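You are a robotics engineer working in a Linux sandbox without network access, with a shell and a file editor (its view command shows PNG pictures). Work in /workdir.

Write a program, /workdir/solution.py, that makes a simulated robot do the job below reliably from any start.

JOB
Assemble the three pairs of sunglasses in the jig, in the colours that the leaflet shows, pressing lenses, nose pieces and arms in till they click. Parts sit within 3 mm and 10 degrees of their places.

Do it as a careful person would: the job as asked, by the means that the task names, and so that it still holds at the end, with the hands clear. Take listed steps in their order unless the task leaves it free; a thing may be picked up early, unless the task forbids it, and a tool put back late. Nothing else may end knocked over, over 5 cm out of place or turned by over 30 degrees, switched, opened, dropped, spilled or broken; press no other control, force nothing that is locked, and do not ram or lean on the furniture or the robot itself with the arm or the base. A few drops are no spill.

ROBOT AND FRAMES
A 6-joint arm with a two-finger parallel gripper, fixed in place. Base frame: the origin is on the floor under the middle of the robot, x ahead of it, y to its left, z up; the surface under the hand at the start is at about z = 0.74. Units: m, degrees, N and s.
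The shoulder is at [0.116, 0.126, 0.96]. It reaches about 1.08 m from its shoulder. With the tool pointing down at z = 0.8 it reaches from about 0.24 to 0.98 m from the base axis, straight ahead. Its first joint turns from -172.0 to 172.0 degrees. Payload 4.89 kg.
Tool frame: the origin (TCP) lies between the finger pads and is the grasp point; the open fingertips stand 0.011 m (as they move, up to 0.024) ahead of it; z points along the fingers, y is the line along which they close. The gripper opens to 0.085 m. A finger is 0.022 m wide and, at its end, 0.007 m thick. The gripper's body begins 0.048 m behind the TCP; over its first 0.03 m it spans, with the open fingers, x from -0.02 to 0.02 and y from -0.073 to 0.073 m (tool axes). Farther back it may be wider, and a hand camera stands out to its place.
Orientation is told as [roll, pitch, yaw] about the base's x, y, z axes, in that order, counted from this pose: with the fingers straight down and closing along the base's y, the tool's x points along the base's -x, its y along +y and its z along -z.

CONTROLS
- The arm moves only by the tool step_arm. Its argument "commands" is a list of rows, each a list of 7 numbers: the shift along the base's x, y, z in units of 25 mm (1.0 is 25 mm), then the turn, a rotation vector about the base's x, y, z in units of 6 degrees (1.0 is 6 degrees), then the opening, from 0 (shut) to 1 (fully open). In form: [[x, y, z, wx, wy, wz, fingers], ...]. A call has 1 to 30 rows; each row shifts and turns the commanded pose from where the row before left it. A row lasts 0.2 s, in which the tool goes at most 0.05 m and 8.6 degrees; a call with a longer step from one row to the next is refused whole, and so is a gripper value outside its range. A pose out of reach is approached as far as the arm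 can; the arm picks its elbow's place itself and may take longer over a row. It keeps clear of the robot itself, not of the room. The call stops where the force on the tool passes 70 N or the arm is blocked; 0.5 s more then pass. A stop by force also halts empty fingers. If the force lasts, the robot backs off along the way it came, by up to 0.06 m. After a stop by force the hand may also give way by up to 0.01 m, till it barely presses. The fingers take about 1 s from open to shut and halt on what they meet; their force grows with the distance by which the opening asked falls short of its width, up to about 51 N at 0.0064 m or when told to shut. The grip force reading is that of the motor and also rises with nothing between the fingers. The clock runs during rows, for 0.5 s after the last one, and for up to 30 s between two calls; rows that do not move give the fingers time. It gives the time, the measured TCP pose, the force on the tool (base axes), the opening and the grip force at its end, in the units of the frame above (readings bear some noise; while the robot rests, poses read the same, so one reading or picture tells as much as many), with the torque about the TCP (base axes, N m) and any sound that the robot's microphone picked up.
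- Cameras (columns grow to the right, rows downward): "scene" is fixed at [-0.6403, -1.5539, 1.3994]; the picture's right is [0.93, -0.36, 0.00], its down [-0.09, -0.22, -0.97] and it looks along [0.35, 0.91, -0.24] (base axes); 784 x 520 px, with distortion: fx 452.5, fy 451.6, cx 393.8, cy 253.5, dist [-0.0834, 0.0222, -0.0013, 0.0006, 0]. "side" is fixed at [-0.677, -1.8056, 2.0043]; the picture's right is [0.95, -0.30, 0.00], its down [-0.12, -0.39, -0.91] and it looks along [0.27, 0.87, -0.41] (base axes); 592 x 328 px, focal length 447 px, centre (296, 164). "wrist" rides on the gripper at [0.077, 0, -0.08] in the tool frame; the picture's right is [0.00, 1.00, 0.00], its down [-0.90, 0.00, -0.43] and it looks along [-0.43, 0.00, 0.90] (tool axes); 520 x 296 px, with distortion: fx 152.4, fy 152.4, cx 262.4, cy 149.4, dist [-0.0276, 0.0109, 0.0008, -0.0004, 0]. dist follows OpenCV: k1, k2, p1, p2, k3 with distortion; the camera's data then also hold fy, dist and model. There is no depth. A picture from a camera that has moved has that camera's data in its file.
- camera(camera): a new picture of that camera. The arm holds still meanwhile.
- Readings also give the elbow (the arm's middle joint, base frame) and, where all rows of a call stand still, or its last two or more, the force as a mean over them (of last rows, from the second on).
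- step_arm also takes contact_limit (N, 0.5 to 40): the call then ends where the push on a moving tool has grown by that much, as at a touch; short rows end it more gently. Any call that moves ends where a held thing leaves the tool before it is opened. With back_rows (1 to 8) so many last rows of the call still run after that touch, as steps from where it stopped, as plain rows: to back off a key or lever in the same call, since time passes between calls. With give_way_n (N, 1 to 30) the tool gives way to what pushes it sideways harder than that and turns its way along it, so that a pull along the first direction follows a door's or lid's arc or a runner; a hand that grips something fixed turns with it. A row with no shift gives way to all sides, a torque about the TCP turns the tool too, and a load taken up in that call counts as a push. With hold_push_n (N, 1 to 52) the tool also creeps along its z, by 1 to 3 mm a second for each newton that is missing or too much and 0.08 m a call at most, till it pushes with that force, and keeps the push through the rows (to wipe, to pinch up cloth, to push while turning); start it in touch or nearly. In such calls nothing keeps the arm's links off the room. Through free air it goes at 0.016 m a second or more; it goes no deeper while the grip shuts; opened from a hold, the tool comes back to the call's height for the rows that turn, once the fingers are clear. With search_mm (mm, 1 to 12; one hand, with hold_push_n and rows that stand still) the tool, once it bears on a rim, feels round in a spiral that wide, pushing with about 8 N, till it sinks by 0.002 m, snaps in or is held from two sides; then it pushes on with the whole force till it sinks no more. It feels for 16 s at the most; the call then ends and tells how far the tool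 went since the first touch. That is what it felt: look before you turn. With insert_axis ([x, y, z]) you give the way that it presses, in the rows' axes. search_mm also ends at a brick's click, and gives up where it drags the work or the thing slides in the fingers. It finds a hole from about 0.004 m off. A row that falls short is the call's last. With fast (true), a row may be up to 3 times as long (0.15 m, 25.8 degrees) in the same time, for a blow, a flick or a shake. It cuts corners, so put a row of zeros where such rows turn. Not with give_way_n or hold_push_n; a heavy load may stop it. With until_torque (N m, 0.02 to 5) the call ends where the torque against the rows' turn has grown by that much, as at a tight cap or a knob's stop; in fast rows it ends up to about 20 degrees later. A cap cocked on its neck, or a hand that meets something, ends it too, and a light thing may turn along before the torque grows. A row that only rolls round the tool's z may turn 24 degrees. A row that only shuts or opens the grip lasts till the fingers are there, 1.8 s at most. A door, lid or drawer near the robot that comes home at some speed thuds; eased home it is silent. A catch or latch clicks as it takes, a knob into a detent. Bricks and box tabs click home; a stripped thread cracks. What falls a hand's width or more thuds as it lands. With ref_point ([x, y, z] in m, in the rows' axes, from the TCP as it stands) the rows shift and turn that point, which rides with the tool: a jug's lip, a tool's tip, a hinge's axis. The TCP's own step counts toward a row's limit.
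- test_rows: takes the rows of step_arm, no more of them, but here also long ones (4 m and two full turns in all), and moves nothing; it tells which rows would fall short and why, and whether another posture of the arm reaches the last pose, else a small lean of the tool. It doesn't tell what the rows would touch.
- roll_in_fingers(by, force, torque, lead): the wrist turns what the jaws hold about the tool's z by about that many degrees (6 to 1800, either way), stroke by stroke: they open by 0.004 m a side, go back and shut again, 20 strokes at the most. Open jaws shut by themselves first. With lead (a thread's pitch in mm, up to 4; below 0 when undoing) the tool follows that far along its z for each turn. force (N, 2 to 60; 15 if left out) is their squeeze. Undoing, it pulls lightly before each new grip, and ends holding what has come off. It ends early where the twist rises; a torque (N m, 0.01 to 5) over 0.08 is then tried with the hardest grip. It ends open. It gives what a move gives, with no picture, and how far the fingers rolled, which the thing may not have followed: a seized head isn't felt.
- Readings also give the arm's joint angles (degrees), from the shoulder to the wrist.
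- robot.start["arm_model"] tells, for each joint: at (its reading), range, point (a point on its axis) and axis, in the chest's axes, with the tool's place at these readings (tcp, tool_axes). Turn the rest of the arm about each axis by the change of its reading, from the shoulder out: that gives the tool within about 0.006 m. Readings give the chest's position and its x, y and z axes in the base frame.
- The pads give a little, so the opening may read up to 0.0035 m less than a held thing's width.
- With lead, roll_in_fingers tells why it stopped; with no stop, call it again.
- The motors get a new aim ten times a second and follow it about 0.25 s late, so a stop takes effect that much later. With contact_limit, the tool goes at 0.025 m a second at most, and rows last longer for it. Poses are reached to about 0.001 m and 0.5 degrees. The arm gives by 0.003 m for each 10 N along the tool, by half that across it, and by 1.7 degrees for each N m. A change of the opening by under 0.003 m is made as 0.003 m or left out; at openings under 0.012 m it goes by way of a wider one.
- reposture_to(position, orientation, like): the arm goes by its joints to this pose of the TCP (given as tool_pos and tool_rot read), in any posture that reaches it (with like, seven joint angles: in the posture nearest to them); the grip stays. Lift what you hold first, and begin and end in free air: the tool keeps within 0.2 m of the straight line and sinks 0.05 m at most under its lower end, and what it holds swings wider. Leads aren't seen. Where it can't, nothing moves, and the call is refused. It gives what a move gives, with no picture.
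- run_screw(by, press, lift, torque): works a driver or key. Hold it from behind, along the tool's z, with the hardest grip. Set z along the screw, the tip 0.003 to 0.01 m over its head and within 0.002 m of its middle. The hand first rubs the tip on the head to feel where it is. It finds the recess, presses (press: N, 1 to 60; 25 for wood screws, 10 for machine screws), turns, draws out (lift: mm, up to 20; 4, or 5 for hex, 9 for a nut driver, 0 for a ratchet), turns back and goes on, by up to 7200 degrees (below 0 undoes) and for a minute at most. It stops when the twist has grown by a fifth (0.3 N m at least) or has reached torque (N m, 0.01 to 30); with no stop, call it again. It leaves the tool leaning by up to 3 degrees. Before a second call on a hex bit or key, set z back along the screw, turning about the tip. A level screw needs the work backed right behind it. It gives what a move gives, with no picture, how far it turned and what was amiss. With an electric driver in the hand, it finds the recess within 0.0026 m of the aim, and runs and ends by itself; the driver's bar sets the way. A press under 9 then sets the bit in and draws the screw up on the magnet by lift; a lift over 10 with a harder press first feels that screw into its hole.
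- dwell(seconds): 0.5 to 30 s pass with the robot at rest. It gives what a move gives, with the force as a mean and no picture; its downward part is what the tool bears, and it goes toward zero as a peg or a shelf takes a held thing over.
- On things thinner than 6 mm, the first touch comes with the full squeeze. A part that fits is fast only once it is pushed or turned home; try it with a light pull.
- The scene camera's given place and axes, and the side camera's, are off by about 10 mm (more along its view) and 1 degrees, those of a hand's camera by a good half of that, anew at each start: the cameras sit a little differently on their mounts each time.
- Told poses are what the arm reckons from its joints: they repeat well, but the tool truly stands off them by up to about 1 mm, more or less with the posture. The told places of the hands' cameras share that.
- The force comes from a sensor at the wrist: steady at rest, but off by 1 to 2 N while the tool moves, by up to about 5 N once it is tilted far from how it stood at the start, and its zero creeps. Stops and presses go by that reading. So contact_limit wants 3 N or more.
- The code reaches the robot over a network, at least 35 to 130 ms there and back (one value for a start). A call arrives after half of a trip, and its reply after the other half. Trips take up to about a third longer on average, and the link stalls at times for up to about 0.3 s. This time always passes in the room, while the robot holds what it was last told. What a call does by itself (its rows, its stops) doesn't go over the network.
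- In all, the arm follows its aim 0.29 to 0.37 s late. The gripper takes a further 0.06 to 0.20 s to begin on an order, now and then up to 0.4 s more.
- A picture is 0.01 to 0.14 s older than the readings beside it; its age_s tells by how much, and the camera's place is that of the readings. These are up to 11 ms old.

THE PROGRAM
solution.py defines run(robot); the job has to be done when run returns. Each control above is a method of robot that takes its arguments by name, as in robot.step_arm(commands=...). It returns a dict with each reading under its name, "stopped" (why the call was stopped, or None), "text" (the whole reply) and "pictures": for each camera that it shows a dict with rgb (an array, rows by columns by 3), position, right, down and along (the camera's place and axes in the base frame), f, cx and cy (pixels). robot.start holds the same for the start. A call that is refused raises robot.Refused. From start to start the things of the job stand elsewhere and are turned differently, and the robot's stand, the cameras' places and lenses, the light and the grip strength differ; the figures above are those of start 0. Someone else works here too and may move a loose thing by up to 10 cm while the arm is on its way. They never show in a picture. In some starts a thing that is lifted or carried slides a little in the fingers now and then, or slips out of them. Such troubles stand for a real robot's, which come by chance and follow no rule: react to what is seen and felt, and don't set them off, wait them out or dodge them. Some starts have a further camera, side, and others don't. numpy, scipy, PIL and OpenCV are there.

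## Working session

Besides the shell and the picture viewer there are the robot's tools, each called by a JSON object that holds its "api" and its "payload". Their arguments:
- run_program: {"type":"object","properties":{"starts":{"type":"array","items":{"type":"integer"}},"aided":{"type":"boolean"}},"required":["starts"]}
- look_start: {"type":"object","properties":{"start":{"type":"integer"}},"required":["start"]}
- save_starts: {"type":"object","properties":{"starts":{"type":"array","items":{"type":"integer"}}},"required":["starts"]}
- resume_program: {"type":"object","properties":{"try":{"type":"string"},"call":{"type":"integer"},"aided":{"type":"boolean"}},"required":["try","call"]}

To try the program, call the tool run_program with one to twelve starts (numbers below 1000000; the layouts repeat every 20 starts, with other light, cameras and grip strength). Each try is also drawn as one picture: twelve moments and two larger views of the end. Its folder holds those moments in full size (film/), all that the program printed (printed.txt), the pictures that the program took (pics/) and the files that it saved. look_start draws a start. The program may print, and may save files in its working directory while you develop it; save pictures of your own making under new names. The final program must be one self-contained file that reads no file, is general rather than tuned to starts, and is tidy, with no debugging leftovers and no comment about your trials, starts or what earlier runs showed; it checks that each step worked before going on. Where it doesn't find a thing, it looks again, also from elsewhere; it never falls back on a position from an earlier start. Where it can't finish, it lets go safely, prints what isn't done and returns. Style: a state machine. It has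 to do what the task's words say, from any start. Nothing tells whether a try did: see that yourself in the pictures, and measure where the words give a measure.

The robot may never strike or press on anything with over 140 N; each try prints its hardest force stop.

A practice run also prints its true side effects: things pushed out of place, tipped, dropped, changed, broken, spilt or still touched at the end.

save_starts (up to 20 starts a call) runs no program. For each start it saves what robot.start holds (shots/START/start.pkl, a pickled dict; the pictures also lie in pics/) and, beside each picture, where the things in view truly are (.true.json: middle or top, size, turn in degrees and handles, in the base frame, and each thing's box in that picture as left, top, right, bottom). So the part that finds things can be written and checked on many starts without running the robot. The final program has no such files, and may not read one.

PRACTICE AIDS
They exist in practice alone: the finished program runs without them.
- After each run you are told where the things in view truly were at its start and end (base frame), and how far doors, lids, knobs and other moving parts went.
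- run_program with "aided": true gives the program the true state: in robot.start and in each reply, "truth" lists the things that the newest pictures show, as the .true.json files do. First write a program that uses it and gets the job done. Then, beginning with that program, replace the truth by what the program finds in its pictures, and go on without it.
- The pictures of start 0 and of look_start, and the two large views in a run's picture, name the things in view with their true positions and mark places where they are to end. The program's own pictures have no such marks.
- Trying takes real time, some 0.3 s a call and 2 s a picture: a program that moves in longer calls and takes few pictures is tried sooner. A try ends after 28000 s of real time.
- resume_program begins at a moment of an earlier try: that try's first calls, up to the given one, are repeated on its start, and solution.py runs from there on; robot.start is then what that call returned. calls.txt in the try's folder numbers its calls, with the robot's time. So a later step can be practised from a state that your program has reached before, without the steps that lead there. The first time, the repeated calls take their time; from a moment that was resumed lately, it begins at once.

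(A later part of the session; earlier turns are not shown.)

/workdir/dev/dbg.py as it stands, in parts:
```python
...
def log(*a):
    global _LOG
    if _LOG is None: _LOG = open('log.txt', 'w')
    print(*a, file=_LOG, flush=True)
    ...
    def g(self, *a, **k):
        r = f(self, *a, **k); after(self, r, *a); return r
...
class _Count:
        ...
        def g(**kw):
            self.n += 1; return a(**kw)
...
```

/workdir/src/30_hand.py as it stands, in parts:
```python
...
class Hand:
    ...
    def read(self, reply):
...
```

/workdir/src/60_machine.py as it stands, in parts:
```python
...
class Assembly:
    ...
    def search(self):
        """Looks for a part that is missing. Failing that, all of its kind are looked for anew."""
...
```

```bash
cd /workdir && cat src/60_machine.py
```

```text
# ---------------------------------------------------------------- the state machine

TRIES = 16                  # for each part, and for getting ready
SEARCHES = 3
NUDGES = 12
PRESS_FORCE = 54.0
SLIDING_FORCE = 21.0        # a nose piece that is pushed harder slides in the fingers
HOVER = 14.0
INSPECTION_LOOKS = (260, 0, -5), (260, -70, -5)


@dataclass(eq=False)
class Task:
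    kind: Kind
    colour: str
    nest: int
    seat: np.ndarray        # in the axes of the frame
    tries: int = 0
    vain_searches: int = 0
    put_off: int = 0
    nudges: int = 0
    misses: list = field(default_factory=list)      # the grips that have not got hold of it
    fitted: Part = None
    done: bool = False

    def __str__(self):
        return f"{self.colour} {self.kind.name} of pair {self.nest + 1}".strip()

    def candidates(self, parts):
        return [part for part in parts
                if not part.fitted and (part.kind, part.colour()) == (self.kind, self.colour)]


class Assembly:
    """Each state is a method that does one step, checks it and returns the next state.

    survey -> calibrate -> take_stock -> read_leaflet -> choose
    choose -> find -> plan -> pick -> gauge -> align -> set_in -> (press) -> check -> choose
    choose -> inspect -> finish; a Setback leads to recover.
    """

    def __init__(self, robot):
        self.robot, self.hand = robot, Hand(robot)
        self.bench = Bench(self.hand)
        self.tasks, self.frames, self.false_starts = [], {}, 0
        self.task = self.part = self.grip = self.held = self.seat = self.rest = self.lost_at = None
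        self.stuck = False

    def run(self):
        state = self.survey
        while state:
            try:
                state = state()
            except (Setback, self.robot.Refused) as trouble:
                print(f"{self.task or state.__name__}: {trouble}")
                state = self.finish if state == self.recover else self.recover

    # ---- getting ready

    def survey(self):
        """Finds the jig from high above, with the camera's mount as it is told."""
        hand, bench = self.hand, self.bench
        hand.asked, height = FULL_OPENING, bench.table + 280 + 15 * self.false_starts
        hand.glide(at_height(hand.aim, height))
        for x, y in itertools.product((560, 680), (-50, -300, 200)):
            hand.glide(downward(x, y, height))
            seen = sight_jig(hand.view(), bench.table)
            if seen.quality > 0.5:
                bench.jig = at_height(seen.pose, bench.table)
                return self.calibrate
        raise Setback("the jig is not to be seen")

    def calibrate(self):
        """Views the empty jig from all sides and feels its height."""
        hand, bench, views = self.hand, self.bench, []
        hand.glide(at_height(bench.jig @ downward(-40, 0, 0), hand.aim[2, 3]))
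        for x, z, yaw, pitch in ((-70, 90, -150, 0), (-20, 80, -90, 0), (-40, 90, 0, -25),
                                 (-40, 110, 0, 20), (-70, 90, 125, 0), (-20, 80, 75, 0),
                                 (-40, 70, 0, 0)):
            hand.glide(bench.jig @ downward(x, 0, z, yaw, pitch))
            views.append(hand.view())
        hand.grip(0)
        hand.glide(bench.jig @ pinch((-42, 0, PLATE_TOP + 12), 0, 0, 0))
        if not hand.feel([0, 0, -24]):
            raise Setback("the jig was not felt")
        bench.table = hand.pose[2, 3] - fingertip_reach(0) - PLATE_TOP
        hand.lift(50)
        hand.correction, bench.jig = calibrate(views, at_height(bench.jig, bench.table))
        hand.mount = inverse(views[-1].tool) @ views[-1].pose
        bench.grey = colour_at(apply(bench.jig, PLATE.body), views)
        return self.take_stock

    def take_stock(self):
        """Finds the leaflet, the table's edge, the rack, the lens board and all the parts."""
        hand, bench, views = self.hand, self.bench, []
        hand.asked = FULL_OPENING
        for pose in ((-40, -40, 220, 0, -45), (-10, 60, 200, -15, -40), (-60, 380, 250),
                     (-45, -200, 250), (-45, -300, 250)):
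            hand.glide(bench.jig @ shift(-10 * self.false_starts) @ downward(*pose))
            views.append(hand.view())
        seen = [sight_leaflet(views[1::-1], bench.jig), sight_fixture(BOARD, views[3:], bench.jig),
                sight_fixture(RACK, views[3:], bench.jig)]
        if min(sighting.quality for sighting in seen) < 0.45:
            raise Setback("the leaflet, the lens board or the rack is not to be seen")
        bench.leaflet, bench.board, bench.rack = (sighting.pose for sighting in seen)
        bench.left_edge = left_edge(views[2], bench.jig)
        for kind in (ARMS, LENSES, FRAMES, NOSES):
            bench.seek(kind, lambda parts: len(parts) >= len(NESTS) * len(kind.seats))
        return self.read_leaflet

    def read_leaflet(self):
        """Reads each pair's colours, and lists the work in the leaflet's order."""
        bench = self.bench
        view = bench.view_of(apply(bench.leaflet @ DRAWING_ON_PAGE, [15, 0, 0]),
                             125 + 8 * self.false_starts, yaw_of(bench.leaflet), -35)
        colours = read_colours(bench.leaflet, view)
        self.tasks = [Task(kind, next((name for name in colours[nest] if name in kind.palette), ""),
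                           nest, seat)
                      for kind in KINDS for nest in reversed(range(len(NESTS))) for seat in kind.seats]
        return self.choose

    # ---- one part

    def open_tasks(self):
        return [task for task in self.tasks if not task.done and task.tries < TRIES
                and task.vain_searches < SEARCHES and (task.kind is FRAMES or task.nest in self.frames)]

    def supplied(self, task, parts):
        """Whether there are parts for a task and for all that are like it."""
        like = [other for other in self.open_tasks() if (other.kind, other.colour) == (task.kind, task.colour)]
        return len(task.candidates(parts)) >= len(like)

    def rank(self, part):
        """What has fallen onto the jig is taken first; the rack is emptied from its near end."""
        if is_standing(part.pose):
            return part.pose[0, 3] + 1000 * (part.quality < part.kind.least_quality)
        body = apply(inverse(self.bench.jig) @ part.pose, part.kind.solid.body)
        return tilt_of(part.pose) / 100 - part.quality - PLATE.height_at(body[:, :2]).max()

    def choose(self):
        """Takes the kinds in their order; a part for which there was no room waits for its like."""
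        tasks, parts = self.open_tasks(), self.bench.parts
        if not tasks:
            return self.inspect
        self.task = min(tasks, key=lambda task: (
            KINDS.index(task.kind), self.supplied(task, parts), -task.vain_searches, task.put_off,
            min(map(self.rank, task.candidates(parts)), default=0)))
        self.bench.lenience = 0.06 * self.task.vain_searches
        return self.locate if self.supplied(self.task, parts) else self.search

    def search(self):
        """Looks for a part that is missing. Failing that, all of its kind are looked for anew."""
        bench, task = self.bench, self.task
        if not bench.seek(task.kind, lambda parts: self.supplied(task, parts),
                          task.vain_searches, self.lost_at):
            print(f"{task}: it is not to be found")
            task.vain_searches += 1
            bench.forget([part for part in bench.loose(task.kind) if not is_standing(part.pose)])
        return self.choose

    def locate(self):
        """Looks closely at the handiest part."""
        likely = min(self.task.candidates(self.bench.parts), key=self.rank)
        self.lost_at = likely.middle()
        seen = self.task.candidates(self.bench.look_again(likely, self.task.tries))
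        if not seen:
            raise Setback("it is no longer where it was")
        self.part = min(seen, key=self.rank)
        return self.plan

    def frame_pose(self):
        frame = self.frames.get(self.task.nest)
        return frame.pose if frame else self.bench.jig @ NESTS[self.task.nest]

    def plan(self):
        """Chooses the best grip for which there is room, both here and where the part goes."""
        hand, bench, part, task = self.hand, self.bench, self.part, self.task
        bench.forget([task.fitted])
        rests = [rest for rest in part.kind.rests(bench, part) if bench.vacant(part, rest)]
        grips = {grip: grip.cost + hand.strain(part.pose @ grip.tool)
                 + sum(2.5 for miss in task.misses if apart(miss, grip.tool) < 3)
                 for grip in part.kind.grips(part.pose)}
        least = np.inf
        for grip in sorted(grips, key=grips.get):
            if grips[grip] < least and bench.can_take(part, grip):
                goals = [self.frame_pose() @ task.seat] if grip.direct else rests
                for goal, yaw in itertools.product(goals, part.kind.symmetries):
                    leave = goal @ turn(z=yaw) @ grip.tool
                    if (grips[grip] + hand.strain(leave) < least and hand.reaches(leave)
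                            and bench.clear(shift(z=HOVER) @ leave, grip.opening, 6.0, part)):
                        least, self.grip = grips[grip] + hand.strain(leave), grip
                        self.seat, self.rest = task.seat @ turn(z=yaw), goal @ turn(z=yaw)
        if least < np.inf:
            return self.pick
        print(f"{task}: there is no room to grip it")
        task.put_off, task.tries, part.quality = task.put_off + 1, task.tries + 1, part.quality / 2
        return self.put_off if task.put_off % 2 or is_standing(part.pose) else self.rake

    def put_off(self):
        """Makes sure of what is in the way of a part, and turns to others first."""
        for other in list(self.bench.parts):
            distance = min(apart(other.pose, self.part.pose), apart(other.pose, self.frame_pose()))
            if other is not self.part and not other.fitted and distance < 90:
                self.bench.look_again(other, self.task.put_off)
        return self.choose

    def rake(self):
        """Drags a part that can't be gripped towards open ground, under the shut fingertips."""
        hand, bench, part, solid = self.hand, self.bench, self.part, self.part.kind.solid
        top = apply(part.pose, solid.body) + [0, 0, (solid.face - solid.floor) / 2]
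        spots = top[np.linalg.norm(top - top.mean(0), axis=1).argsort()][::1 + len(top) // 12]
        for way, spot, yaw in itertools.product(bench.ways_out(part)[:6], spots, range(-135, 91, 45)):
            onto = pinch(spot, yaw, 0, 0)
            if all(hand.reaches(pose) and bench.clear(pose, 0, 0.3, part)
                   for pose in hand.path(onto, shift(*way) @ onto, 8.0)):
                hand.grip(0)
                bench.travel(shift(z=25) @ onto)
                hand.feel([0, 0, -30], 3.0)
                hand.wipe(way)
                hand.back_off(25)
                part.pose = shift(*0.7 * way) @ part.pose
                break
        return self.choose

    def pick(self):
        hand, part, grip = self.hand, self.part, self.grip
        self.lost_at = part.middle()
        hand.asked = max(grip.opening + 16, 30)
        self.bench.travel(part.pose @ grip.tool @ shift(z=-part.kind.lift))
        if not is_standing(part.pose):
            seen = fit(part.kind.solid, part.pose, [hand.view()], STEADY, CLOSE)
            if seen.quality < 0.55 * part.quality:
                raise Setback("it is no longer where it was")
            part.pose = seen.pose
        take = part.pose @ grip.tool
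        self.task.misses.append(grip.tool)
        hand.asked = grip.opening
        hand.glide(take @ shift(z=14 - part.kind.lift))
        touched = hand.feel((take @ shift(z=6.0 * grip.grounded) - hand.aim)[:3, 3], 4.0)
        if touched and (inverse(take) @ hand.pose)[2, 3] < -1.8:
            raise Setback("the fingers met something on the way in")
        hand.grip(grip.width - part.kind.squeeze)
        if not hand.holds(grip.width):
            raise Setback("the fingers missed it")
        self.task.misses.pop()
        held = inverse(hand.pose) @ part.pose
        self.held = shift(y=-(held @ grip.tool)[1, 3]) @ held @ turn(*grip.twist)
        self.stuck = False
        hand.lift(part.kind.lift)
        return self.gauge

    def carry(self, goal):
        """Brings the held part to a pose."""
        self.make_sure_it_is_held()
        self.bench.travel(goal @ inverse(self.held), self.part, self.held)
        self.make_sure_it_is_held()

    def make_sure_it_is_held(self):
        if not self.hand.holds(self.grip.width):
            raise Setback("it slipped out of the fingers")

    def gauge(self):
        """Measures how the part sits in the fingers; how far an arm hangs down is felt."""
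        hand, bench, kind = self.hand, self.bench, self.part.kind
        if not self.grip.direct:
            return self.set_aside
        if kind is LENSES:
            return self.align
        if kind is ARMS:
            self.carry(placed(self.rest, apply(bench.jig, [-70, -127, 18])))
            if not hand.feel([0, 0, -30], 3.0):
                raise Setback("its end was not felt")
            self.held = inverse(hand.pose) @ at_height(hand.pose @ self.held, bench.table)
            hand.lift(20)
        seen = kind.sight_held(hand.view(), hand.pose @ self.held)
        if seen.quality > 0.3:
            self.held = inverse(hand.pose) @ seen.pose
        else:
            hand.grip(hand.asked)
        return self.align

    def set_aside(self):
        """Puts a part that was awkward to grip where it can be gripped squarely."""
        hand, kind = self.hand, self.part.kind
        self.carry(shift(z=kind.lift - 8) @ self.rest)
        if is_standing(self.rest):
            view = hand.view()
            self.held = inverse(hand.pose) @ kind.sight_held(view, hand.pose @ self.held).pose
            rack = fit(RACK, self.bench.rack, [view], (1, 1, 0, 0, 0, 0.2), FINE).pose
            self.carry(shift(z=kind.lift - 10) @ rack @ inverse(self.bench.rack) @ self.rest)
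        hand.feel([0, 0, -kind.lift], 3.0)
        for _ in range(4 * is_standing(self.rest)):
            if (hand.pose @ self.held - self.rest)[2, 3] > 8:
                hand.feel_round()
        if (hand.pose @ self.held - self.rest)[2, 3] > 8:
            raise Setback("it can't be set down")
        self.let_go()
        self.part.pose, self.part.quality = self.rest, 1.0
        self.task.tries += 1
        return self.choose

    def let_go(self):
        self.part.pose, self.held = self.hand.pose @ self.held, None
        self.lost_at = self.part.middle()
        self.hand.grip(max(self.grip.width + 6, 14))
        self.hand.lift(self.part.kind.lift)

    def plainest(self, view):
        """The view in which the part shows best over the jig: for a lens, that of its tint."""
        if self.part.kind is not LENSES:
            return view
        grey, frame = self.bench.grey, self.frames[self.task.nest]
        return view.tinted(grey * TINTS[self.part.colour()], [grey, grey * PLASTICS[frame.colour()]])

    def align(self):
        """Holds the part over its seat, and measures both in one picture."""
        hand, kind, frame = self.hand, self.part.kind, self.frames.get(self.task.nest)
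        self.carry(shift(z=HOVER + 4 * (kind is ARMS)) @ self.frame_pose() @ self.seat)
        view = hand.view()
        if kind in (FRAMES, LENSES):
            seen = kind.sight_held(self.plainest(view), hand.pose @ self.held)
            self.held = inverse(hand.pose) @ seen.pose
        view.cover(apply(hand.pose @ self.held, kind.solid.points))
        if frame:
            below = fit(FRAME, frame.pose, [view], LEVEL, CLOSE)
            frame.pose = below.pose if below.quality > 0.3 else frame.pose
        else:
            below = fit(LOCATORS, self.bench.jig, [view], (1, 1, 0, 0, 0, 0.2), FINE)
            self.bench.jig = below.pose if below.quality > 0.3 else self.bench.jig
        return self.set_in

    def set_in(self):
        """Lowers the part until it touches, trying beside that spot while it doesn't go in."""
        hand, kind = self.hand, self.part.kind
        goal, hand.clicked = self.frame_pose() @ self.seat, False
        beside = [(0, 0, 0)] * (7 if kind is LENSES else 2)
        if kind is not LENSES:
            beside += [apply(turn(z=angle), [radius, 0, 0])
                       for radius in (1.3, 2.6) for angle in (0, 180, 60, 240, 120, 300)]
        hand.glide(at_height(goal @ inverse(self.held), hand.aim[2, 3] - 4))
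        for attempt, offset in enumerate(beside):
            if attempt:
                across = (shift(*offset) @ goal - hand.pose @ self.held)[:2, 3]
                hand.lift(3)
                hand.glide(shift(*0.6 * across) @ hand.aim)
            if not hand.feel([0, 0, -24], 3.0):
                raise Setback("its seat was not felt")
            if kind is not LENSES:
                hand.push(5, 12)
            miss = (hand.pose @ self.held - goal)[:3, 3]
            if (np.linalg.norm(miss[:2]) < 0.45 + 0.08 * attempt if kind is LENSES
                    else hand.clicked or miss[2] < kind.detent + 1.5):
                break
        else:
            raise Setback("it doesn't go into its seat")
        if kind is LENSES:
            frame, plate = self.frames[self.task.nest], self.bench.table + PLATE_TOP
            felt = hand.pose[2, 3] - fingertip_reach(hand.opening) - RIM_TOP
            frame.pose = at_height(frame.pose, np.clip(felt, plate - 0.7, plate + 0.7))
        elif kind is NOSES:
            hand.push(SLIDING_FORCE, miss[2] + 0.6)
        elif kind is ARMS:
            hand.push(PRESS_FORCE, 6)
            if not hand.clicked:
                raise Setback("it didn't click")
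        self.let_go()
        return self.check if hand.clicked or kind is FRAMES else self.review

    def review(self):
        """Sees how the part has come to lie, for it may be pressed only if it lies in its seat."""
        hand, part, kind = self.hand, self.part, self.part.kind
        raised = shift(z=kind.detent) @ self.frame_pose() @ self.seat
        if kind is LENSES:
            hand.asked = 60
            hand.glide(raised @ self.grip.tool @ shift(z=-30))
            view = self.plainest(hand.view())
            guesses = [raised] + leading(search(LENS_FACE, view, raised, (25, 25), *kind.raster), 2)
            seen = best_fit(LENS_FACE, guesses, [view], LEVEL, WIDE)
        else:
            views = [self.bench.view_of(place_of(raised), *look) for look in kind.close_looks(raised)]
            guesses = [raised @ turn(z=yaw) for yaw in range(-36, 37, 6)]
            seen = best_fit(NOSE, guesses, views, (1, 1, 1, 1, 1, 5), FINE)
        askew = wrapped(yaw_of(seen.pose) - yaw_of(raised), 360 / len(kind.symmetries))
        part.pose = placed(raised @ turn(z=askew), place_of(seen.pose))
        if apart(part.pose, raised) < 3 and abs(askew) < kind.most_askew and not self.stuck:
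            return self.press
        if kind is not LENSES or seen.quality < 0.3 or self.task.nudges >= NUDGES:
            raise Setback("it doesn't lie in its seat")
        return self.nudge

    def nudge(self):
        """Draws a lens home by the edge that overhangs its rim, or turns it under two fingertips."""
        hand, pose, goal = self.hand, self.part.pose, self.frame_pose() @ self.seat
        self.task.nudges, self.stuck = self.task.nudges + 1, False
        spot, outward = LENSES.overhang(inverse(goal) @ pose)
        way = (apply(goal, spot) - apply(pose, spot)) * [1, 1, 0]
        ways = [(pose @ pinch(spot + [0, 0, 8], outward + yaw, 10 * side, 0, -11 * side), 0,
                 shift(*way + 1.5 * unit(way))) for yaw, side in ((0, 1), (180, -1))]
        ways += [(pose @ pinch((0, 0, 8), yaw, 0, LENSES.straddle), LENSES.straddle,
                  at_height(goal, pose[2, 3]) @ inverse(pose)) for yaw in (90, -90)]
        if (abs(wrapped(yaw_of(pose) - yaw_of(goal))) > 3 * apart(pose, goal)) != (self.task.nudges % 3 == 0):
            ways.reverse()
        for onto, opening, stroke in ways:
            if (self.bench.clear(onto, opening, 0.3, self.part)
                    and hand.reaches(onto) and hand.reaches(stroke @ onto)
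                    and abs(hand.wrist_roll(stroke @ onto) - hand.wrist_roll(onto)) < 180):
                hand.grip(opening)
                hand.glide(shift(z=10) @ onto)
                hand.feel([0, 0, -22], 3.0)
                hand.move(shift(z=-1.6) @ hand.aim)
                hand.move(stroke @ hand.aim, 1.5)
                hand.back_off(14)
                break
        return self.review

    def press(self):
        """Presses the part with the fingertips till it clicks, unless it is felt to lie too high."""
        hand, kind = self.hand, self.part.kind
        onto = min((self.frame_pose() @ self.seat @ pinch((0, 0, kind.top), yaw, 0, kind.straddle)
                    for yaw in (90, -90)), key=lambda pose: abs(hand.wrist_roll(pose)))
        hand.grip(kind.straddle)
        self.bench.travel(shift(z=18) @ onto)
        hand.feel([0, 0, -22], 3.0)
        if (hand.pose - onto)[2, 3] < kind.detent + 1.5:
            hand.push(min(PRESS_FORCE, 36 + 6 * self.task.nudges), 5, kind.twists)
        hand.back_off(20)
        self.stuck = not hand.clicked
        return self.review if self.stuck else self.check

    def check(self):
        """A part that has clicked is home; a frame, which doesn't click, has to be seen in its nest."""
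        task, part, pose = self.task, self.part, self.frame_pose() @ self.seat
        if part.kind is FRAMES:
            self.hand.grip(50)
            seen = fit(FRAME, pose, [self.hand.view()], STEADY, FINE)
            if seen.quality < 0.4 or apart(seen.pose, pose) > 2:
                raise Setback("it doesn't lie in its nest")
            self.frames[task.nest], pose = part, seen.pose
        part.pose, part.fitted, task.fitted, task.done = pose, True, part, True
        self.lost_at = None
        return self.choose

    # ---- setbacks and the end

    def recover(self):
        """Gets the hand free, and goes on with the part if it is still held."""
        hand = self.hand
        if self.task is None:
            self.false_starts += 1
            hand.back_off(30)
            return self.survey if self.false_starts < TRIES and not self.tasks else self.finish
        self.task.tries += 1
        if self.held is not None and hand.holds(self.grip.width):
            hand.back_off(HOVER)
            return self.gauge if self.task.tries < TRIES else self.put_back
        if self.held is not None:
            self.lost_at = place_of(at_height(hand.pose, self.bench.table))
            self.bench.forget([self.part])
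            self.held = None
        hand.grip(hand.opening + 6)
        hand.back_off(30)
        return self.choose

    def put_back(self):
        """Gives up on the held part, and sets it down where it was taken or else straight below."""
        with contextlib.suppress(Setback):
            self.carry(shift(z=self.part.kind.lift) @ self.part.pose)
        self.hand.feel([0, 0, self.bench.table - self.hand.pose[2, 3]])
        self.let_go()
        return self.choose

    def inspect(self):
        """Looks the finished pairs over, and goes back for any part that is not in its place."""
        self.task, bench = None, self.bench
        views = [bench.view_of(apply(bench.jig, [0, 0, 40]), *look) for look in INSPECTION_LOOKS]
        for task in self.tasks:
            if task.done and max(fit(task.kind.solid, task.fitted.pose, [view], STEADY, FINE).quality
                                 for view in views) < 0.3:
                print(f"{task}: it is not in its place")
                task.done, task.tries = False, task.tries + 1
        return self.choose if self.open_tasks() else self.finish

    def finish(self):
        self.hand.back_off(max(0, self.bench.table + 280 - self.hand.pose[2, 3]))
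        undone = [str(task) for task in self.tasks if not task.done]
        if self.tasks and not undone:
            print("All three pairs are assembled.")
        else:
            print("Not done:", ", ".join(undone) or "the whole job")


def run(robot):
    Assembly(robot).run()
```

```bash
cd /workdir && cat dev/dbg.py dev/x4.py dev/drop.py dev/seg.sh dev/ov.py dev/brief.py dev/load.py dev/show.py; ls runs | tail -30; df -h . | tail -1
```

```text
# ======== development hooks
import pickle as _pk, time as _time
np.set_printoptions(precision=1, suppress=True, linewidth=170)
_LOG = None
_SHOTS = []
def log(*a):
    global _LOG
    if _LOG is None: _LOG = open('log.txt', 'w')
    print(*a, file=_LOG, flush=True)
def desc(T): return f"{T[:3,3]} y{yaw_of(T):.1f} t{tilt_of(T):.1f}"
def _view(self, tag=''):
    import sys
    r = self.robot.camera(camera="wrist"); pic = r["pictures"]["wrist"]; self.listen(r); 'heard' in r['text'] and log('   !! camera', re.findall("heard:.*", r["text"]))
    tag = tag or '/'.join(sys._getframe(k).f_code.co_name for k in (3, 2, 1))
    self.truth = r.get('truth')
    with open(f'shots{len(_SHOTS) // 50:02d}.pk', 'ab') as f:
        _pk.dump(dict(tag=tag, pic=pic, p=self.pose[:3, 3] / 1000, R=self.pose[:3, :3], opening=self.opening / 1000, truth=self.truth, corr=self.correction), f)
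    _SHOTS.append(tag)
    v = View(pic, self.pose, self.opening, self.correction); v.n = len(_SHOTS) - 1
    return v
Hand.view = _view
import sys as _sys
_A = [None]
def _tr(pose, name):
    T = [t for t in (getattr(_A[0].hand, 'truth', None) or []) if name in t['name']]
    if not T: return ''
    c = apply(pose, {'nose': [0, -7, 4.5], 'frame': [0, 0, 6.5], 'arm': [8.4, 68.3, 0]}.get(name, [0, 0, 0]))
    t = min(T, key=lambda t: np.linalg.norm(np.array(t['centre']) * 1000 - c))
    return f"| true-est {np.array(t['centre']) * 1000 - c} y{t['yaw']} t{t['tilt']}"
_NAMES = {id(FRAME): 'frame', id(LENS): 'lens', id(NOSE): 'nose', id(ARM): 'arm', id(LOCATORS): 'loc'}
_fit = fit
def fit(solid, guess, views, *a, **k):
    s = _fit(solid, guess, views, *a, **k); who = _sys._getframe(1).f_code.co_name
    if who in ('pick', 'sight_held', 'align', 'press', 'check', '<genexpr>', 'review', 'sight_frame'):
        n = _NAMES.get(id(solid), 'arm'); U = inverse(UPRIGHT) if n == 'arm' else np.eye(4)
        log(f"   fit {who} {n} #{views[-1].n} q{s.quality:.2f} {desc(s.pose @ U)} d{(s.pose - guess)[:3, 3]} r{turn_between(guess, s.pose)}", _tr(s.pose, n))
    return s
def _wrap(cls, name, after):
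    f = getattr(cls, name)
    def g(self, *a, **k):
        r = f(self, *a, **k); after(self, r, *a); return r
    setattr(cls, name, g)
def _miss():
    A = _A[0]
    if not A.task or A.seat is None: return ''
    goal = A.frame_pose() @ A.seat
    return f"miss {((A.hand.pose @ (A.held if A.held is not None else shift(z=23.9))) - goal)[:3, 3]}"
_wrap(Hand, 'feel', lambda h, r, *a: log('   feel', r, desc(h.pose), h.force, _miss()))
_wrap(Hand, 'push', lambda h, r, *a: log('   push', a, r, desc(h.pose), 'peak', h.peak, _miss(), setattr(h, 'peak', np.zeros(3)) or ''))
_wrap(Hand, 'grip', lambda h, r, *a: h.squeeze > 3 and log(f'   grip {h.asked:.1f} -> {h.opening:.1f} {h.squeeze}N', desc(h.pose), h.force))
def _read(h, r, reply):
    h.t = reply['t']; h.calls = getattr(h, 'calls', -1) + 1
    if h.force[2] > getattr(h, 'peak', -np.ones(3) * 99)[2]: h.peak = h.force
    for l in reply['text'].split('\n'):
        if l.startswith('heard') or (l.startswith('stopped') and "row's line" not in l): log('   !!', l[:90], desc(h.pose), h.force, h.opening)
_wrap(Hand, 'read', _read)
_wrap(Bench, 'look_for', lambda b, r, kind, spot, span, *a: log(f'   look #{len(_SHOTS) - 1}', kind.name, spot, span, *[f"\n      {p.colour()} {p.shade * 10} q{p.quality:.2f} {desc(p.pose)} {_tr(p.pose, kind.name.split()[0])}" for p in r]))
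class _Count:
    def __init__(self, robot): self.r, self.n = robot, 0
    def __getattr__(self, k):
        a = getattr(self.r, k)
        if k not in ('step_arm', 'camera', 'test_rows', 'dwell'): return a
        def g(**kw):
            self.n += 1; return a(**kw)
        return g
RESUME, MAXFAIL, MAXT = None, 14, 3500
def _dump(A, state):
    b, h = A.bench, A.hand
    ix = lambda l, x: None if x is None or x not in l else l.index(x)
    d = dict(call=A.robot.n, state=state.__name__,
             bench={k: v for k, v in vars(b).items() if k not in ('hand', 'parts')},
             hand={k: getattr(h, k) for k in ('aim', 'asked', 'mount', 'correction', 'clicked')},
             parts=[dict(vars(p), kind=KINDS.index(p.kind)) for p in b.parts], tasks=[dict(vars(t), kind=KINDS.index(t.kind), fitted=None) for t in A.tasks],
             frames={k: ix(b.parts, p) for k, p in A.frames.items()}, part=ix(b.parts, A.part), task=ix(A.tasks, A.task), grip=A.grip and vars(A.grip),
             own={k: v for k, v in vars(A).items() if v is None or isinstance(v, (np.ndarray, int, float, bool, np.generic))})
    with open('states.pk', 'ab') as f: _pk.dump(d, f)
def _restore(A, run, call):
    with open(f'/workdir/runs/{run}/states.pk', 'rb') as f:
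        d = _pk.load(f)
        while d['call'] != call: d = _pk.load(f)
    vars(A).update(d['own']); vars(A.bench).update(d['bench']); vars(A.hand).update(d['hand'])
    P = A.bench.parts = [_part(p) for p in d['parts']]
    A.tasks = [Task(**dict(t, kind=KINDS[t['kind']], fitted=_fitted(t, P, A.bench))) for t in d['tasks']]
    A.frames = {k: P[i] for k, i in d['frames'].items()}
    A.part = None if d['part'] is None else P[d['part']]; A.task = None if d['task'] is None else A.tasks[d['task']]
    A.grip = d['grip'] and Grip(**d['grip']); A.robot.n = call
    return getattr(A, d['state'])
def _begin(self):
    _A[0] = self
    self.robot = self.hand.robot = _Count(self.robot)
    return _restore(self, *RESUME) if RESUME else self.survey
def _run(self, state=None, until=None):
    state = state or _begin(self)
    while state:
        if self.hand.t > MAXT: break
        if until and state.__name__ in until: return state
        t0 = _time.process_time(); log(f"[{self.hand.t:.0f}s c{self.robot.n}] {state.__name__} {self.task or ''}"); _dump(self, state)
        try:
            was = state; state = state()
            if was == self.plan and state == self.pick: g = self.grip; log('   grip', desc(g.tool), g.width, g.opening, round(g.cost, 1), g.direct, g.grounded, 'take', desc(self.part.pose @ g.tool))
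            if was == self.review: g = self.frame_pose() @ self.seat; log('   lies', f'#{len(_SHOTS) - 1}', (self.part.pose - g)[:2, 3], round(wrapped(yaw_of(self.part.pose) - yaw_of(g)), 1), _tr(self.part.pose, self.part.kind.name.split()[0]))
            if was == self.take_stock: log('   edge', self.bench.left_edge - self.bench.jig[1, 3], desc(self.bench.leaflet), desc(self.bench.board), desc(self.bench.jig))
        except (Setback, self.robot.Refused) as trouble:
            print(f"{self.hand.t:.0f}s {state.__name__} {self.task or 'getting ready'}: {str(trouble)[:70]}"); log('   SETBACK', trouble)
            self.failed, state = state, self.finish if state == self.recover else self.recover
            _A.append(1)
            if len(_A) > MAXFAIL: break
        if _time.process_time() - t0 > 8: log('   cpu', round(_time.process_time() - t0))
    _pk.dump(dict(jig=self.bench.jig, leaflet=self.bench.leaflet, board=self.bench.board, rack=self.bench.rack, corr=self.hand.correction, grey=self.bench.grey), open('bench.pk', 'wb'))
    self.hand.view('end')
Assembly.run = _run
def _part(p):
    p = dict(p, kind=KINDS[p['kind']])
    if 'colour' in p: p['shade'] = np.array(p['kind'].palette.get(p.pop('colour'), (1, 1, 1)))
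    p.pop('sure', 0)
    return Part(**p)
def _fitted(t, P, b):
    return min((p for p in P if p.kind is KINDS[t['kind']]), key=lambda p: apart(p.pose, b.jig @ NESTS[t['nest']] @ t['seat'])) if t['done'] else None
SEED, DROP = 1, {'lens': 0.45, 'frame': 0.25, 'nose piece': 0.25, 'arm': 0.05}
# drops a carried part at a random moment, at most once for each task
MAXFAIL, MAXT = 40, 7000
_rng = []; _dropped = set(); _rows = Hand.rows_along
def _rows2(self, poses):
    rows, A = _rows(self, poses), _A[0]
    if not _rng: _rng.append(np.random.default_rng(int(abs(self.pose[:3, 3]).sum() * 10) + SEED))
    names = [_sys._getframe(k).f_code.co_name for k in range(1, 7)]
    if 'carry' in names and A.task not in _dropped and A.grip.direct and apart(poses[0], poses[-1]) > 60:
        _dropped.add(A.task)
        if _rng[0].random() < DROP.get(A.task.kind.name, 0):
            k = max(0, int(_rng[0].integers(len(rows))) - 1); log('   DROP', k, len(rows), desc(poses[k]))
            for r in rows[k:]: r[6] = (self.opening + 9) / 85
            self.cut = poses[min(k + 3, len(poses) - 1)]
            return rows[:k + 3]
    return rows
Hand.rows_along = _rows2
_glide = Hand.glide
def _glide2(self, goal, stride=40.0):
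    self.cut = None; _glide(self, goal, stride)
    if self.cut is not None:
        self.aim = self.cut; self.asked = self.opening; raise Setback('DROPPED')
Hand.glide = _glide2
#!/bin/bash
# seg.sh run from to
awk -v a=$2 -v b=$3 '/^\[[0-9]+s c/{split($2,x,/[c\]]/); c=x[2]+0} c>=a&&c<=b' /workdir/runs/$1/log.txt | sed 's/  */ /g; s/\[ /[/g; s/ \]/]/g' | cut -c1-190
# ov.py run call idx : overlays the current part at a state on views
from load import *
A=machine(sys.argv[1],int(sys.argv[2])); S=shots(sys.argv[1]); P=A.part.pose; print(P)
ims=[]
for i in eval(sys.argv[3]):
    s=S[i]; v=View(s['pic'],tool_of(s),s['opening']*1000,s['corr'])
    ims.append(overlay(v,[(A.part.kind.solid,P)],size=400,half=float(sys.argv[4]) if len(sys.argv)>4 else None))
mont(ims,len(ims),'v/a.png',1)
# brief.py run [from_call] : the log without routine lines
import sys,glob,re
for run in sorted(glob.glob(f'/workdir/runs/{sys.argv[1]}')):
    lo=int(sys.argv[2]) if len(sys.argv)>2 else 0; hi=int(sys.argv[3]) if len(sys.argv)>3 else 1e9
    print('==',run.split('/')[-1]); line=''; task=None; c=0
    for l in open(run+'/log.txt'):
        m=re.match(r'\[(\d+)s c(\d+)\] (\w+) (.*)',l)
        if m:
            c=int(m[2])
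            if not lo<=c<=hi: continue
            if m[3]=='choose':
                if line and not re.search(r': locate plan pick gauge align set_in (review press )?check $',line): print(line)
                line=''; continue
            if not line: line=f'{m[1]}s c{c} {m[4]}: '.replace(' of pair','')
            line+=m[3]+' '
        elif lo<=c<=hi and 'SETBACK' in l: line+='<'+l.strip()[8:60]+'> '
    print(line)
import glob,pickle,sys,time
import numpy as np
np.set_printoptions(precision=2,suppress=True,linewidth=170)
for _f in sorted(glob.glob('/workdir/src/*.py')): exec(compile(open(_f).read(),_f,'exec'))
from mont import mont
def tool_of(s):
    T=np.eye(4);T[:3,:3]=s['R'];T[:3,3]=s['p']*1000;return T
def views_of(run,corr=np.eye(4),tag=None):
    return [View(s['pic'],tool_of(s),s['opening']*1000,corr) for s in pickle.load(open(f'/workdir/runs/{run}/shots.pkl','rb')) if tag is None or s['tag']==tag]
def desc(T): return f"{T[:3,3]} yaw {yaw_of(T):.1f} tilt {tilt_of(T):.1f}"
def overlay(view,items,size=300,half=None):
    uv=[view.project(apply(p,s.edges_from(apply(inverse(p),view.pose[:3,3]))[0])) for s,p in items]
    a=np.vstack(uv); c=(a.min(0)+a.max(0))/2; half=half or np.ptp(a,axis=0).max()/2+8; k=size/2/half
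    rgb=view.rgb*(0.6+0.4*view.free[...,None])+(1-view.free[...,None])*np.array([0,0,40])
    im=cv2.warpAffine(rgb[...,::-1].clip(0,255).astype(np.uint8),np.array([[k,0,size/2-k*c[0]],[0,k,size/2-k*c[1]]]),(size,size),flags=cv2.INTER_CUBIC)
    for u,col in zip(uv,itertools.cycle([(255,0,255),(0,255,255),(255,255,0)])):
        for q in np.round((u-c)*k+size/2).astype(int):
            if 0<=q[0]<size and 0<=q[1]<size: im[q[1],q[0]]=col
    return im
def shots(run):
    run=glob.glob(f'/workdir/runs/{run}')[0]; out=[]
    for name in sorted(glob.glob(run+'/shots*.pk')):
        with open(name,'rb') as f:
            while True:
                try: out.append(pickle.load(f))
                except EOFError: break
    return out
def vs(run,corr=None,tag=None):
    out=[]
    for n,s in enumerate(shots(run)):
        if tag is None or s['tag']==tag:
            v=View(s['pic'],tool_of(s),s['opening']*1000,s['corr'] if corr is None else corr); v.truth=s['truth']; v.tag=s['tag'].replace('/_view',''); v.n=n; out.append(v)
    return out
def bgr(v,txt=None):
    im=v.rgb[...,::-1].clip(0,255).astype(np.uint8).copy(); cv2.putText(im,txt or f"{v.n} {v.tag}",(3,12),0,0.4,(255,0,255),1); return im
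def R(s): return f'01[123]_start{s}'
def things(V):
    T={}
    for v in V:
        for t in v.truth or []: T[t['name'],tuple(t['centre'])]=dict(t,c=np.array(t['centre'])*1000)
    return list(T.values())
def states(run):
    out=[]
    with open(glob.glob(f'/workdir/runs/{run}')[0]+'/states.pk','rb') as f:
        while True:
            try: out.append(pickle.load(f))
            except EOFError: return out
class FakeRobot:
    class Refused(Exception): pass
    def __init__(s,n): s.start=pickle.load(open(f'/workdir/shots/{n%20}/start.pkl','rb'))
    def test_rows(s,**k): return dict(text='')
def machine(run,call):
    d=[d for d in states(run) if d['call']==call][-1]
    A=Assembly(FakeRobot(int(run.split('start')[1])))
    vars(A).update(d['own']); vars(A.bench).update(d['bench']); vars(A.hand).update(d['hand'])
    P = A.bench.parts = [_part(p) for p in d['parts']]
    A.tasks = [Task(**dict(t, kind=KINDS[t['kind']], fitted=_fitted(t, P, A.bench))) for t in d['tasks']]
    A.frames = {k: P[i] for k, i in d['frames'].items()}
    A.part = None if d['part'] is None else P[d['part']]; A.task = None if d['task'] is None else A.tasks[d['task']]
    A.grip = d['grip'] and Grip(**d['grip']); return A
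def _part(p):
    p = dict(p, kind=KINDS[p['kind']])
    if 'colour' in p: p['shade'] = np.array(p['kind'].palette.get(p.pop('colour'), (1, 1, 1)))
    p.pop('sure', 0)
    return Part(**p)
def _fitted(t, P, b):
    return min((p for p in P if p.kind is KINDS[t['kind']]), key=lambda p: apart(p.pose, b.jig @ NESTS[t['nest']] @ t['seat'])) if t['done'] else None
from load import *
V=vs(sys.argv[1]); idx=eval(sys.argv[2]); ims=[bgr(V[i]) for i in idx]
if len(sys.argv)>5:
    x0,x1,y0,y1=eval(sys.argv[5]); ims=[im[y0:y1,x0:x1] for im in ims]
mont(ims,int(sys.argv[3]),'v/a.png',float(sys.argv[4]))
020_start9
021_start0
021_start1
021_start2
021_start9
022_start2
023_start9
024_start9
025_start9
026_start9
027_start0
028_start0
029_start1
029_start3
029_start4
029_start5
029_start6
029_start7
030_start10
030_start11
030_start12
030_start13
030_start8
030_start9
031_start11
032_start11
033_start14
033_start15
033_start16
033_start17
/dev/vda        252G  3.5G   78G   5% /
```

```bash
cd /workdir && dev/seg.sh 033_start15 395 530
```

```text
[588s c404] check blue lens of pair 1
[588s c404] choose blue lens of pair 1
[588s c404] locate blue lens of pair 1
 look #110 lens [595.4 -218.8 762.8] 24 
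 blue [2.1 3.9 7.7] q0.90 [595.5 -218.5 762.8] y84.1 t0.0 | true-est [0.5 -0.5 0.2] y-96.0 t0
[601s c413] plan blue lens of pair 1
 grip [0. -0. 18.6] y180.0 t0.0 38.0 45.0 0.0 True False take [595.5 -218.5 781.4] y-95.9 t0.0
[601s c413] pick blue lens of pair 1
 fit pick lens #111 q0.91 [595.4 -218.8 762.8] y84.3 t0.0 d[-0.1 -0.3 0.] r[0. 0. 0.2] | true-est [0.6 -0.2 0.2] y-96.0 t0
 feel False [594.8 -218.7 782.1] y-95.6 t0.3 [-0.5 -0.1 0.] miss [75.8 -164.4 4.6]
 grip 34.0 -> 37.9 19.1N [594.9 -218.7 782.2] y-95.6 t0.3 [-0.5 -0.2 0.2]
[613s c420] gauge blue lens of pair 1
[613s c420] align blue lens of pair 1
 DROP 3 5 [549.4 -120.1 809.4] y-92.2 t0.2
 SETBACK DROPPED
[615s c421] recover blue lens of pair 1
[618s c423] choose blue lens of pair 1
[618s c423] search blue lens of pair 1
 look #113 lens [518. -53.7 739.5] 130 
 blue [2.1 4.4 9.3] q0.96 [502.4 -152. 740.8] y113.5 t0.0 
 look #116 lens [502.4 -152. 740.8] 24 
 blue [1.7 3.3 6.7] q0.86 [502.6 -151.6 740.8] y113.2 t0.0 
[636s c438] choose blue lens of pair 1
[636s c438] locate brown lens of pair 2
 look #119 lens [514.7 -296. 762.8] 24 
 brown [4. 2.6 1.3] q0.87 [514.5 -296. 762.8] y100.4 t0.0 
[648s c447] plan brown lens of pair 2
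 grip [0. -0. 18.6] y180.0 t0.0 38.0 45.0 0.0 True False take [514.5 -296. 781.4] y-79.6 t0.0
[648s c447] pick brown lens of pair 2
 fit pick lens #120 q0.81 [514.8 -296. 762.8] y99.7 t0.0 d[0.3 -0. 0.] r[0. 0. -0.7] 
 feel False [514.4 -295.8 781.8] y-80.0 t0.1 [-0.2 0.2 -0.1] miss [-89.8 -310.2 4.8]
 grip 34.0 -> 37.9 19.2N [514.4 -295.8 781.9] y-80.0 t0.1 [-0.4 0.2 -0.1]
[659s c454] gauge brown lens of pair 2
[659s c454] align brown lens of pair 2
 fit sight_held arm #121 q0.78 [603.1 13.8 767.2] y-179.6 t90.0 d[-0. 0.2 0.] r[0. 0. 0.] 
 fit sight_held arm #121 q0.85 [603. 13.9 767.2] y178.6 t90.0 d[-0.1 0.3 -0.] r[1. -0. -1.8] 
 fit align frame #121 q0.81 [604.6 -20. 749.5] y-89.7 t0.0 d[0.2 -0.4 0.] r[0. 0. -0.] 
[662s c457] set_in brown lens of pair 2
 feel True [603.8 13.7 777.1] y-89.3 t0.1 [-0.5 0. 0.4] miss [-0.6 -0.4 4.9]
 feel True [604. 13.8 777.2] y-89.3 t0.1 [-0.4 0.2 0.2] miss [-0.4 -0.3 5.]
[671s c464] review brown lens of pair 2
 lies #122 [-1. -0.6] -0.1 
[673s c466] press brown lens of pair 2
 feel True [604. 13.8 779.7] y0.2 t0.1 [0.2 -0.3 0.7] miss [-0.5 -0.2 2.1]
 !! heard: snap [604.1 13.5 777.7] y0.1 t0.3 [-2.1 0.8 29.1] 22.8
 push (36, 5, (3, 6, 0, -3, -6, -10, 10)) None [604. 13.8 778.4] y0.2 t0.1 peak [-2.1 0.8 29.1] miss [-0.5 -0.2 0.8] 
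[692s c479] check brown lens of pair 2
[692s c479] choose brown lens of pair 2
[692s c479] locate blue lens of pair 1
 look #125 lens [502.6 -151.6 740.8] 24 
 blue [1.4 3. 6.2] q0.89 [502.7 -151.4 740.8] y113.4 t0.0 
[704s c488] plan blue lens of pair 1
 grip [0. -0. 22.1] y180.0 t0.0 38.0 45.0 12.0 True True take [502.7 -151.4 762.9] y-66.6 t0.0
[704s c488] pick blue lens of pair 1
 fit pick lens #126 q0.94 [502.5 -151.7 740.8] y113.6 t0.0 d[-0.1 -0.2 0.] r[0. 0. 0.2] 
 feel True [502.1 -152.3 761.2] y-66.4 t0.4 [-0.3 0. 0.] miss [-16.9 -97.9 -16.3]
 grip 34.0 -> 35.5 17.1N [502.6 -152.4 764.5] y-66.2 t0.1 [-2. 0.7 7.5]
 !! stopped in row 2: the held thing left the tool; the commanded pose is now the measured one [501.5 -151.9 788.4] y-66.3 t0.1 [-0.4 -0.1 -0.2] 34.3
 SETBACK a move was stopped: stopped in row 2: the held thing left the tool; the commanded pose is now the measured one
[716s c495] recover blue lens of pair 1
[719s c497] choose blue lens of pair 1
[719s c497] search blue lens of pair 1
 look #128 lens [501.5 -151.9 739.5] 130 
 blue [1.6 4.6 9.7] q0.95 [506. -150. 740.8] y113.7 t0.0 | true-est [1. -1. 0.2] y-67.0 t180
 look #131 lens [506. -150. 740.8] 24 
 blue [1.8 3.5 6.9] q0.86 [506.2 -149.9 740.8] y113.0 t0.0 | true-est [0.8 -1.1 0.2] y-67.0 t180
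[738s c512] choose blue lens of pair 1
[738s c512] locate blue lens of pair 1
 look #134 lens [506.2 -149.9 740.8] 24 
 blue [1.8 3.5 6.9] q0.90 [505.9 -150. 740.8] y113.0 t0.0 | true-est [1.1 -1. 0.2] y-67.0 t180
[748s c521] plan blue lens of pair 1
 grip [0. -0. 22.1] y180.0 t0.0 38.0 45.0 12.0 True True take [505.9 -150. 762.9] y-67.0 t0.0
[748s c521] pick blue lens of pair 1
 fit pick lens #135 q0.91 [506.1 -150.1 740.8] y113.3 t0.0 d[0.2 -0.2 0.] r[0. 0. 0.2] | true-est [0.9 -0.9 0.2] y-67.0 t180
 feel True [506.8 -150.2 761.5] y-66.7 t0.0 [-0.3 -0.5 1.] miss [-12.1 -95.9 -16.]
 grip 34.0 -> 37.6 18.1N [506.7 -150.3 763.] y-66.7 t0.1 [-1.4 -0.3 4.6]
 !! stopped in row 2: the held thing left the tool; the commanded pose is now the measured one [506.7 -150.3 788.1] y-66.7 t0.1 [-0.3 -0.1 -0.3] 31.9
 SETBACK a move was stopped: stopped in row 2: the held thing left the tool; the commanded pose is now the measured one
[760s c528] recover blue lens of pair 1
[763s c530] choose blue lens of pair 1
[763s c530] search blue lens of pair 1
 look #137 lens [506.7 -150.3 739.5] 130 
 blue [1.6 4.5 9.5] q0.96 [509.6 -148.6 740.8] y112.4 t0.0 
 look #140 lens [509.6 -148.6 740.8] 24 
 blue [1.9 3.6 7.1] q0.89 [509.5 -148.5 740.8] y112.5 t0.0 
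```

```bash
cd /workdir && cat > dev/gl.py <<'E'
import glob,re,sys
for run in sorted(glob.glob('/workdir/runs/'+sys.argv[1])):
    try: L=open(run+'/log.txt').read().split('\n')
    except: continue
    for i,l in enumerate(L):
        if re.search(r'grip .* (True|False) True take',l) and 'lens' in L[i-1]:
            seg=[]
            for m in L[i+2:i+9]:
                seg.append(m)
                if m.startswith('['): break
            s=' '.join(seg); s=re.sub(r' +',' ',s)
            t=re.search(r't(\d+) ',s.split('true-est')[1]) if 'true-est' in s else None
            f=re.search(r'feel (\w+) \[(.*?)\] y(\S+) t\S+ \[(.*?)\]',s); g=re.search(r'grip (\S+) -> (\S+) (\S+) \[(.*?)\] y\S+ t\S+ \[(.*?)\]',s)
            print(run.split('/')[-1],L[i-1].split(']')[0].split()[1],re.sub(' +',' ',l.split('grip')[1].split('True')[0]),'T',t and t[1],'| feel',f and (f[1],f[2]),'| grip',g and (g[2],g[3],g[4].split()[-1],g[5].split()[-1]),'LEFT' if 'left the tool' in s else 'MISS' if 'SETBACK' in s else 'ok')
E
python dev/gl.py '0[123]*' | sed "s/'//g"
```

```text
Traceback (most recent call last):
  File "/workdir/dev/gl.py", line 14, in <module>
    print(run.split('/')[-1],L[i-1].split(']')[0].split()[1],re.sub(' +',' ',l.split('grip')[1].split('True')[0]),'T',t and t[1],'| feel',f and (f[1],f[2]),'| grip',g and (g[2],g[3],g[4].split()[-1],g[5].split()[-1]),'LEFT' if 'left the tool' in s else 'MISS' if 'SETBACK' in s else 'ok')
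                             ~~~~~~~~~~~~~~~~~~~~~~~~~~~~^^^
IndexError: list index out of range
```

```bash
cd /workdir && sed -i "s/L\[i-1\].split('\]')\[0\].split()\[1\]/L[i-1].split(']')[0].split()[-1]/" dev/gl.py && python dev/gl.py '0[123]*' | sed "s/'//g"
```

```text
015_start2 [692s  [ 0. -0. 22.6] y180.0 t0.0 38.0 43.0 0  T None | feel None | grip None ok
015_start2 [701s  [ 0. -0. 22.6] y180.0 t0.0 38.0 43.0 0  T None | feel None | grip None ok
015_start2 [711s  [ 0. -0. 22.6] y180.0 t0.0 38.0 43.0 0  T None | feel None | grip None ok
015_start2 [719s  [ 0. -0. 22.6] y180.0 t0.0 38.0 43.0 0  T None | feel None | grip None ok
015_start2 [728s  [ 0. -0. 22.6] y180.0 t0.0 38.0 43.0 0  T None | feel None | grip None ok
015_start2 [737s  [ 0. -0. 22.6] y180.0 t0.0 38.0 43.0 0  T None | feel None | grip None ok
015_start2 [746s  [ 0. -0. 22.6] y180.0 t0.0 38.0 43.0 0  T None | feel None | grip None ok
015_start2 [756s  [ 0. -0. 22.6] y180.0 t0.0 38.0 43.0 0  T None | feel None | grip None ok
021_start0 c279  [-0. 0. 20.3] y-90.0 t0.0 50.0 57.0 18.0 False  T 0 | feel (False,  646.8 -307.3 767.3) | grip (50.2, 19.0N, 768.7, 4.2) ok
029_start5 c230  [-0. 0. 20.3] y-90.0 t0.0 50.0 57.0 18.0 False  T 0 | feel (False,  647.4 -395.4 767.7) | grip (50.0, 16.9N, 769.1, 6.4) ok
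029_start7 c443  [-0. 0. 20.3] y-90.0 t0.0 50.0 57.0 18.0 False  T 0 | feel (True,  595.3 -210. 767.2) | grip (50.0, 19.9N, 768.7, 2.9) ok
030_start10 c311  [-0. 0. 20.3] y-90.0 t0.0 50.0 57.0 18.0 False  T 0 | feel (False,  595.4 -446.9 766.9) | grip (49.9, 20.3N, 768.6, 8.1) ok
033_start14 c331  [-1.6 -6.8 20.3] y77.0 t0.0 50.0 60.25 33.4 False  T 0 | feel (True,  749. -296.7 765.6) | grip (50.8, 23.7N, 768.9, 5.9) ok
033_start14 c584  [ 0. -0. 22.1] y180.0 t0.0 38.0 45.0 12.0  T 180 | feel (True,  739.4 -157.4 761.3) | grip None MISS
033_start15 c488  [ 0. -0. 22.1] y180.0 t0.0 38.0 45.0 12.0  T None | feel (True,  502.1 -152.3 761.2) | grip (35.5, 17.1N, 764.5, 7.5) LEFT
033_start15 c521  [ 0. -0. 22.1] y180.0 t0.0 38.0 45.0 12.0  T 180 | feel (True,  506.8 -150.2 761.5) | grip (37.6, 18.1N, 763., 4.6) LEFT
033_start15 c554  [ 0. -0. 22.1] y180.0 t0.0 38.0 45.0 12.0  T None | feel (True,  509.1 -148.1 761.3) | grip (37.6, 17.8N, 763., 4.6) LEFT
033_start15 c587  [ 0. -0. 22.1] y180.0 t0.0 38.0 45.0 12.0  T 180 | feel (True,  512.6 -147.5 761.4) | grip (37.6, 19.4N, 763.1, 5.8) LEFT
033_start15 c620  [ 0. -0. 22.1] y180.0 t0.0 38.0 45.0 12.0  T 180 | feel (True,  515.7 -145.5 761.3) | grip (36.4, 18.2N, 763.9, 7.9) LEFT
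033_start15 c653  [ 0. -0. 22.1] y180.0 t0.0 38.0 45.0 12.0  T 180 | feel (True,  519.8 -144.7 761.2) | grip (37.6, 18.4N, 762.9, 4.4) LEFT
033_start15 c686  [ 0. -0. 22.1] y180.0 t0.0 38.0 45.0 12.0  T 180 | feel (True,  523.1 -142.3 761.2) | grip (37.2, 17.1N, 763.1, 4.9) LEFT
033_start15 c719  [ 0. -0. 22.1] y180.0 t0.0 38.0 45.0 12.0  T None | feel (True,  527.1 -140.7 761.1) | grip (37.6, 17.8N, 762.9, 4.5) LEFT
033_start15 c752  [ 0. -0. 22.1] y180.0 t0.0 38.0 45.0 12.0  T None | feel (True,  530.7 -139.7 761.3) | grip (37.6, 18.8N, 762.7, 5.7) LEFT
033_start15 c785  [ 0. -0. 22.1] y180.0 t0.0 38.0 45.0 12.0  T 180 | feel (True,  533.8 -137.8 761. ) | grip (37.6, 18.7N, 762.8, 4.2) LEFT
033_start15 c818  [ 0. -0. 22.1] y180.0 t0.0 38.0 45.0 12.0  T None | feel (True,  538.2 -136.8 761.2) | grip (37.6, 17.6N, 762.9, 4.5) LEFT
033_start15 c885  [ 0. -0. 22.1] y180.0 t0.0 38.0 45.0 12.0  T 180 | feel (True,  541.1 -134.6 761.3) | grip (36.7, 18.6N, 763.5, 6.6) LEFT
033_start15 c918  [ 0. -0. 22.1] y180.0 t0.0 38.0 45.0 12.0  T None | feel (True,  545.8 -134.5 761.2) | grip (37.6, 17.8N, 763., 4.5) LEFT
033_start15 c951  [ 0. -0. 22.1] y180.0 t0.0 38.0 45.0 12.0  T None | feel (True,  549.4 -134.8 761.4) | grip (37.6, 17.1N, 763., 4.1) LEFT
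033_start15 c984  [ 0. -0. 22.1] y180.0 t0.0 38.0 45.0 12.0  T 180 | feel (True,  553.7 -136.3 761.3) | grip (37.2, 18.1N, 763.4, 4.2) LEFT
033_start16 c983  [ 0. -0. 22.1] y180.0 t0.0 38.0 45.0 18.0 False  T 10 | feel (True,  649.1 -258.7 764.8) | grip (38.1, 20.1N, 765.8, 3.5) ok
033_start17 c1246  [ 0. -0. 22.1] y180.0 t0.0 38.0 45.0 12.0  T None | feel (True,  768.5 -285.7 762.1) | grip (38.0, 17.5N, 763., 2.5) ok
```

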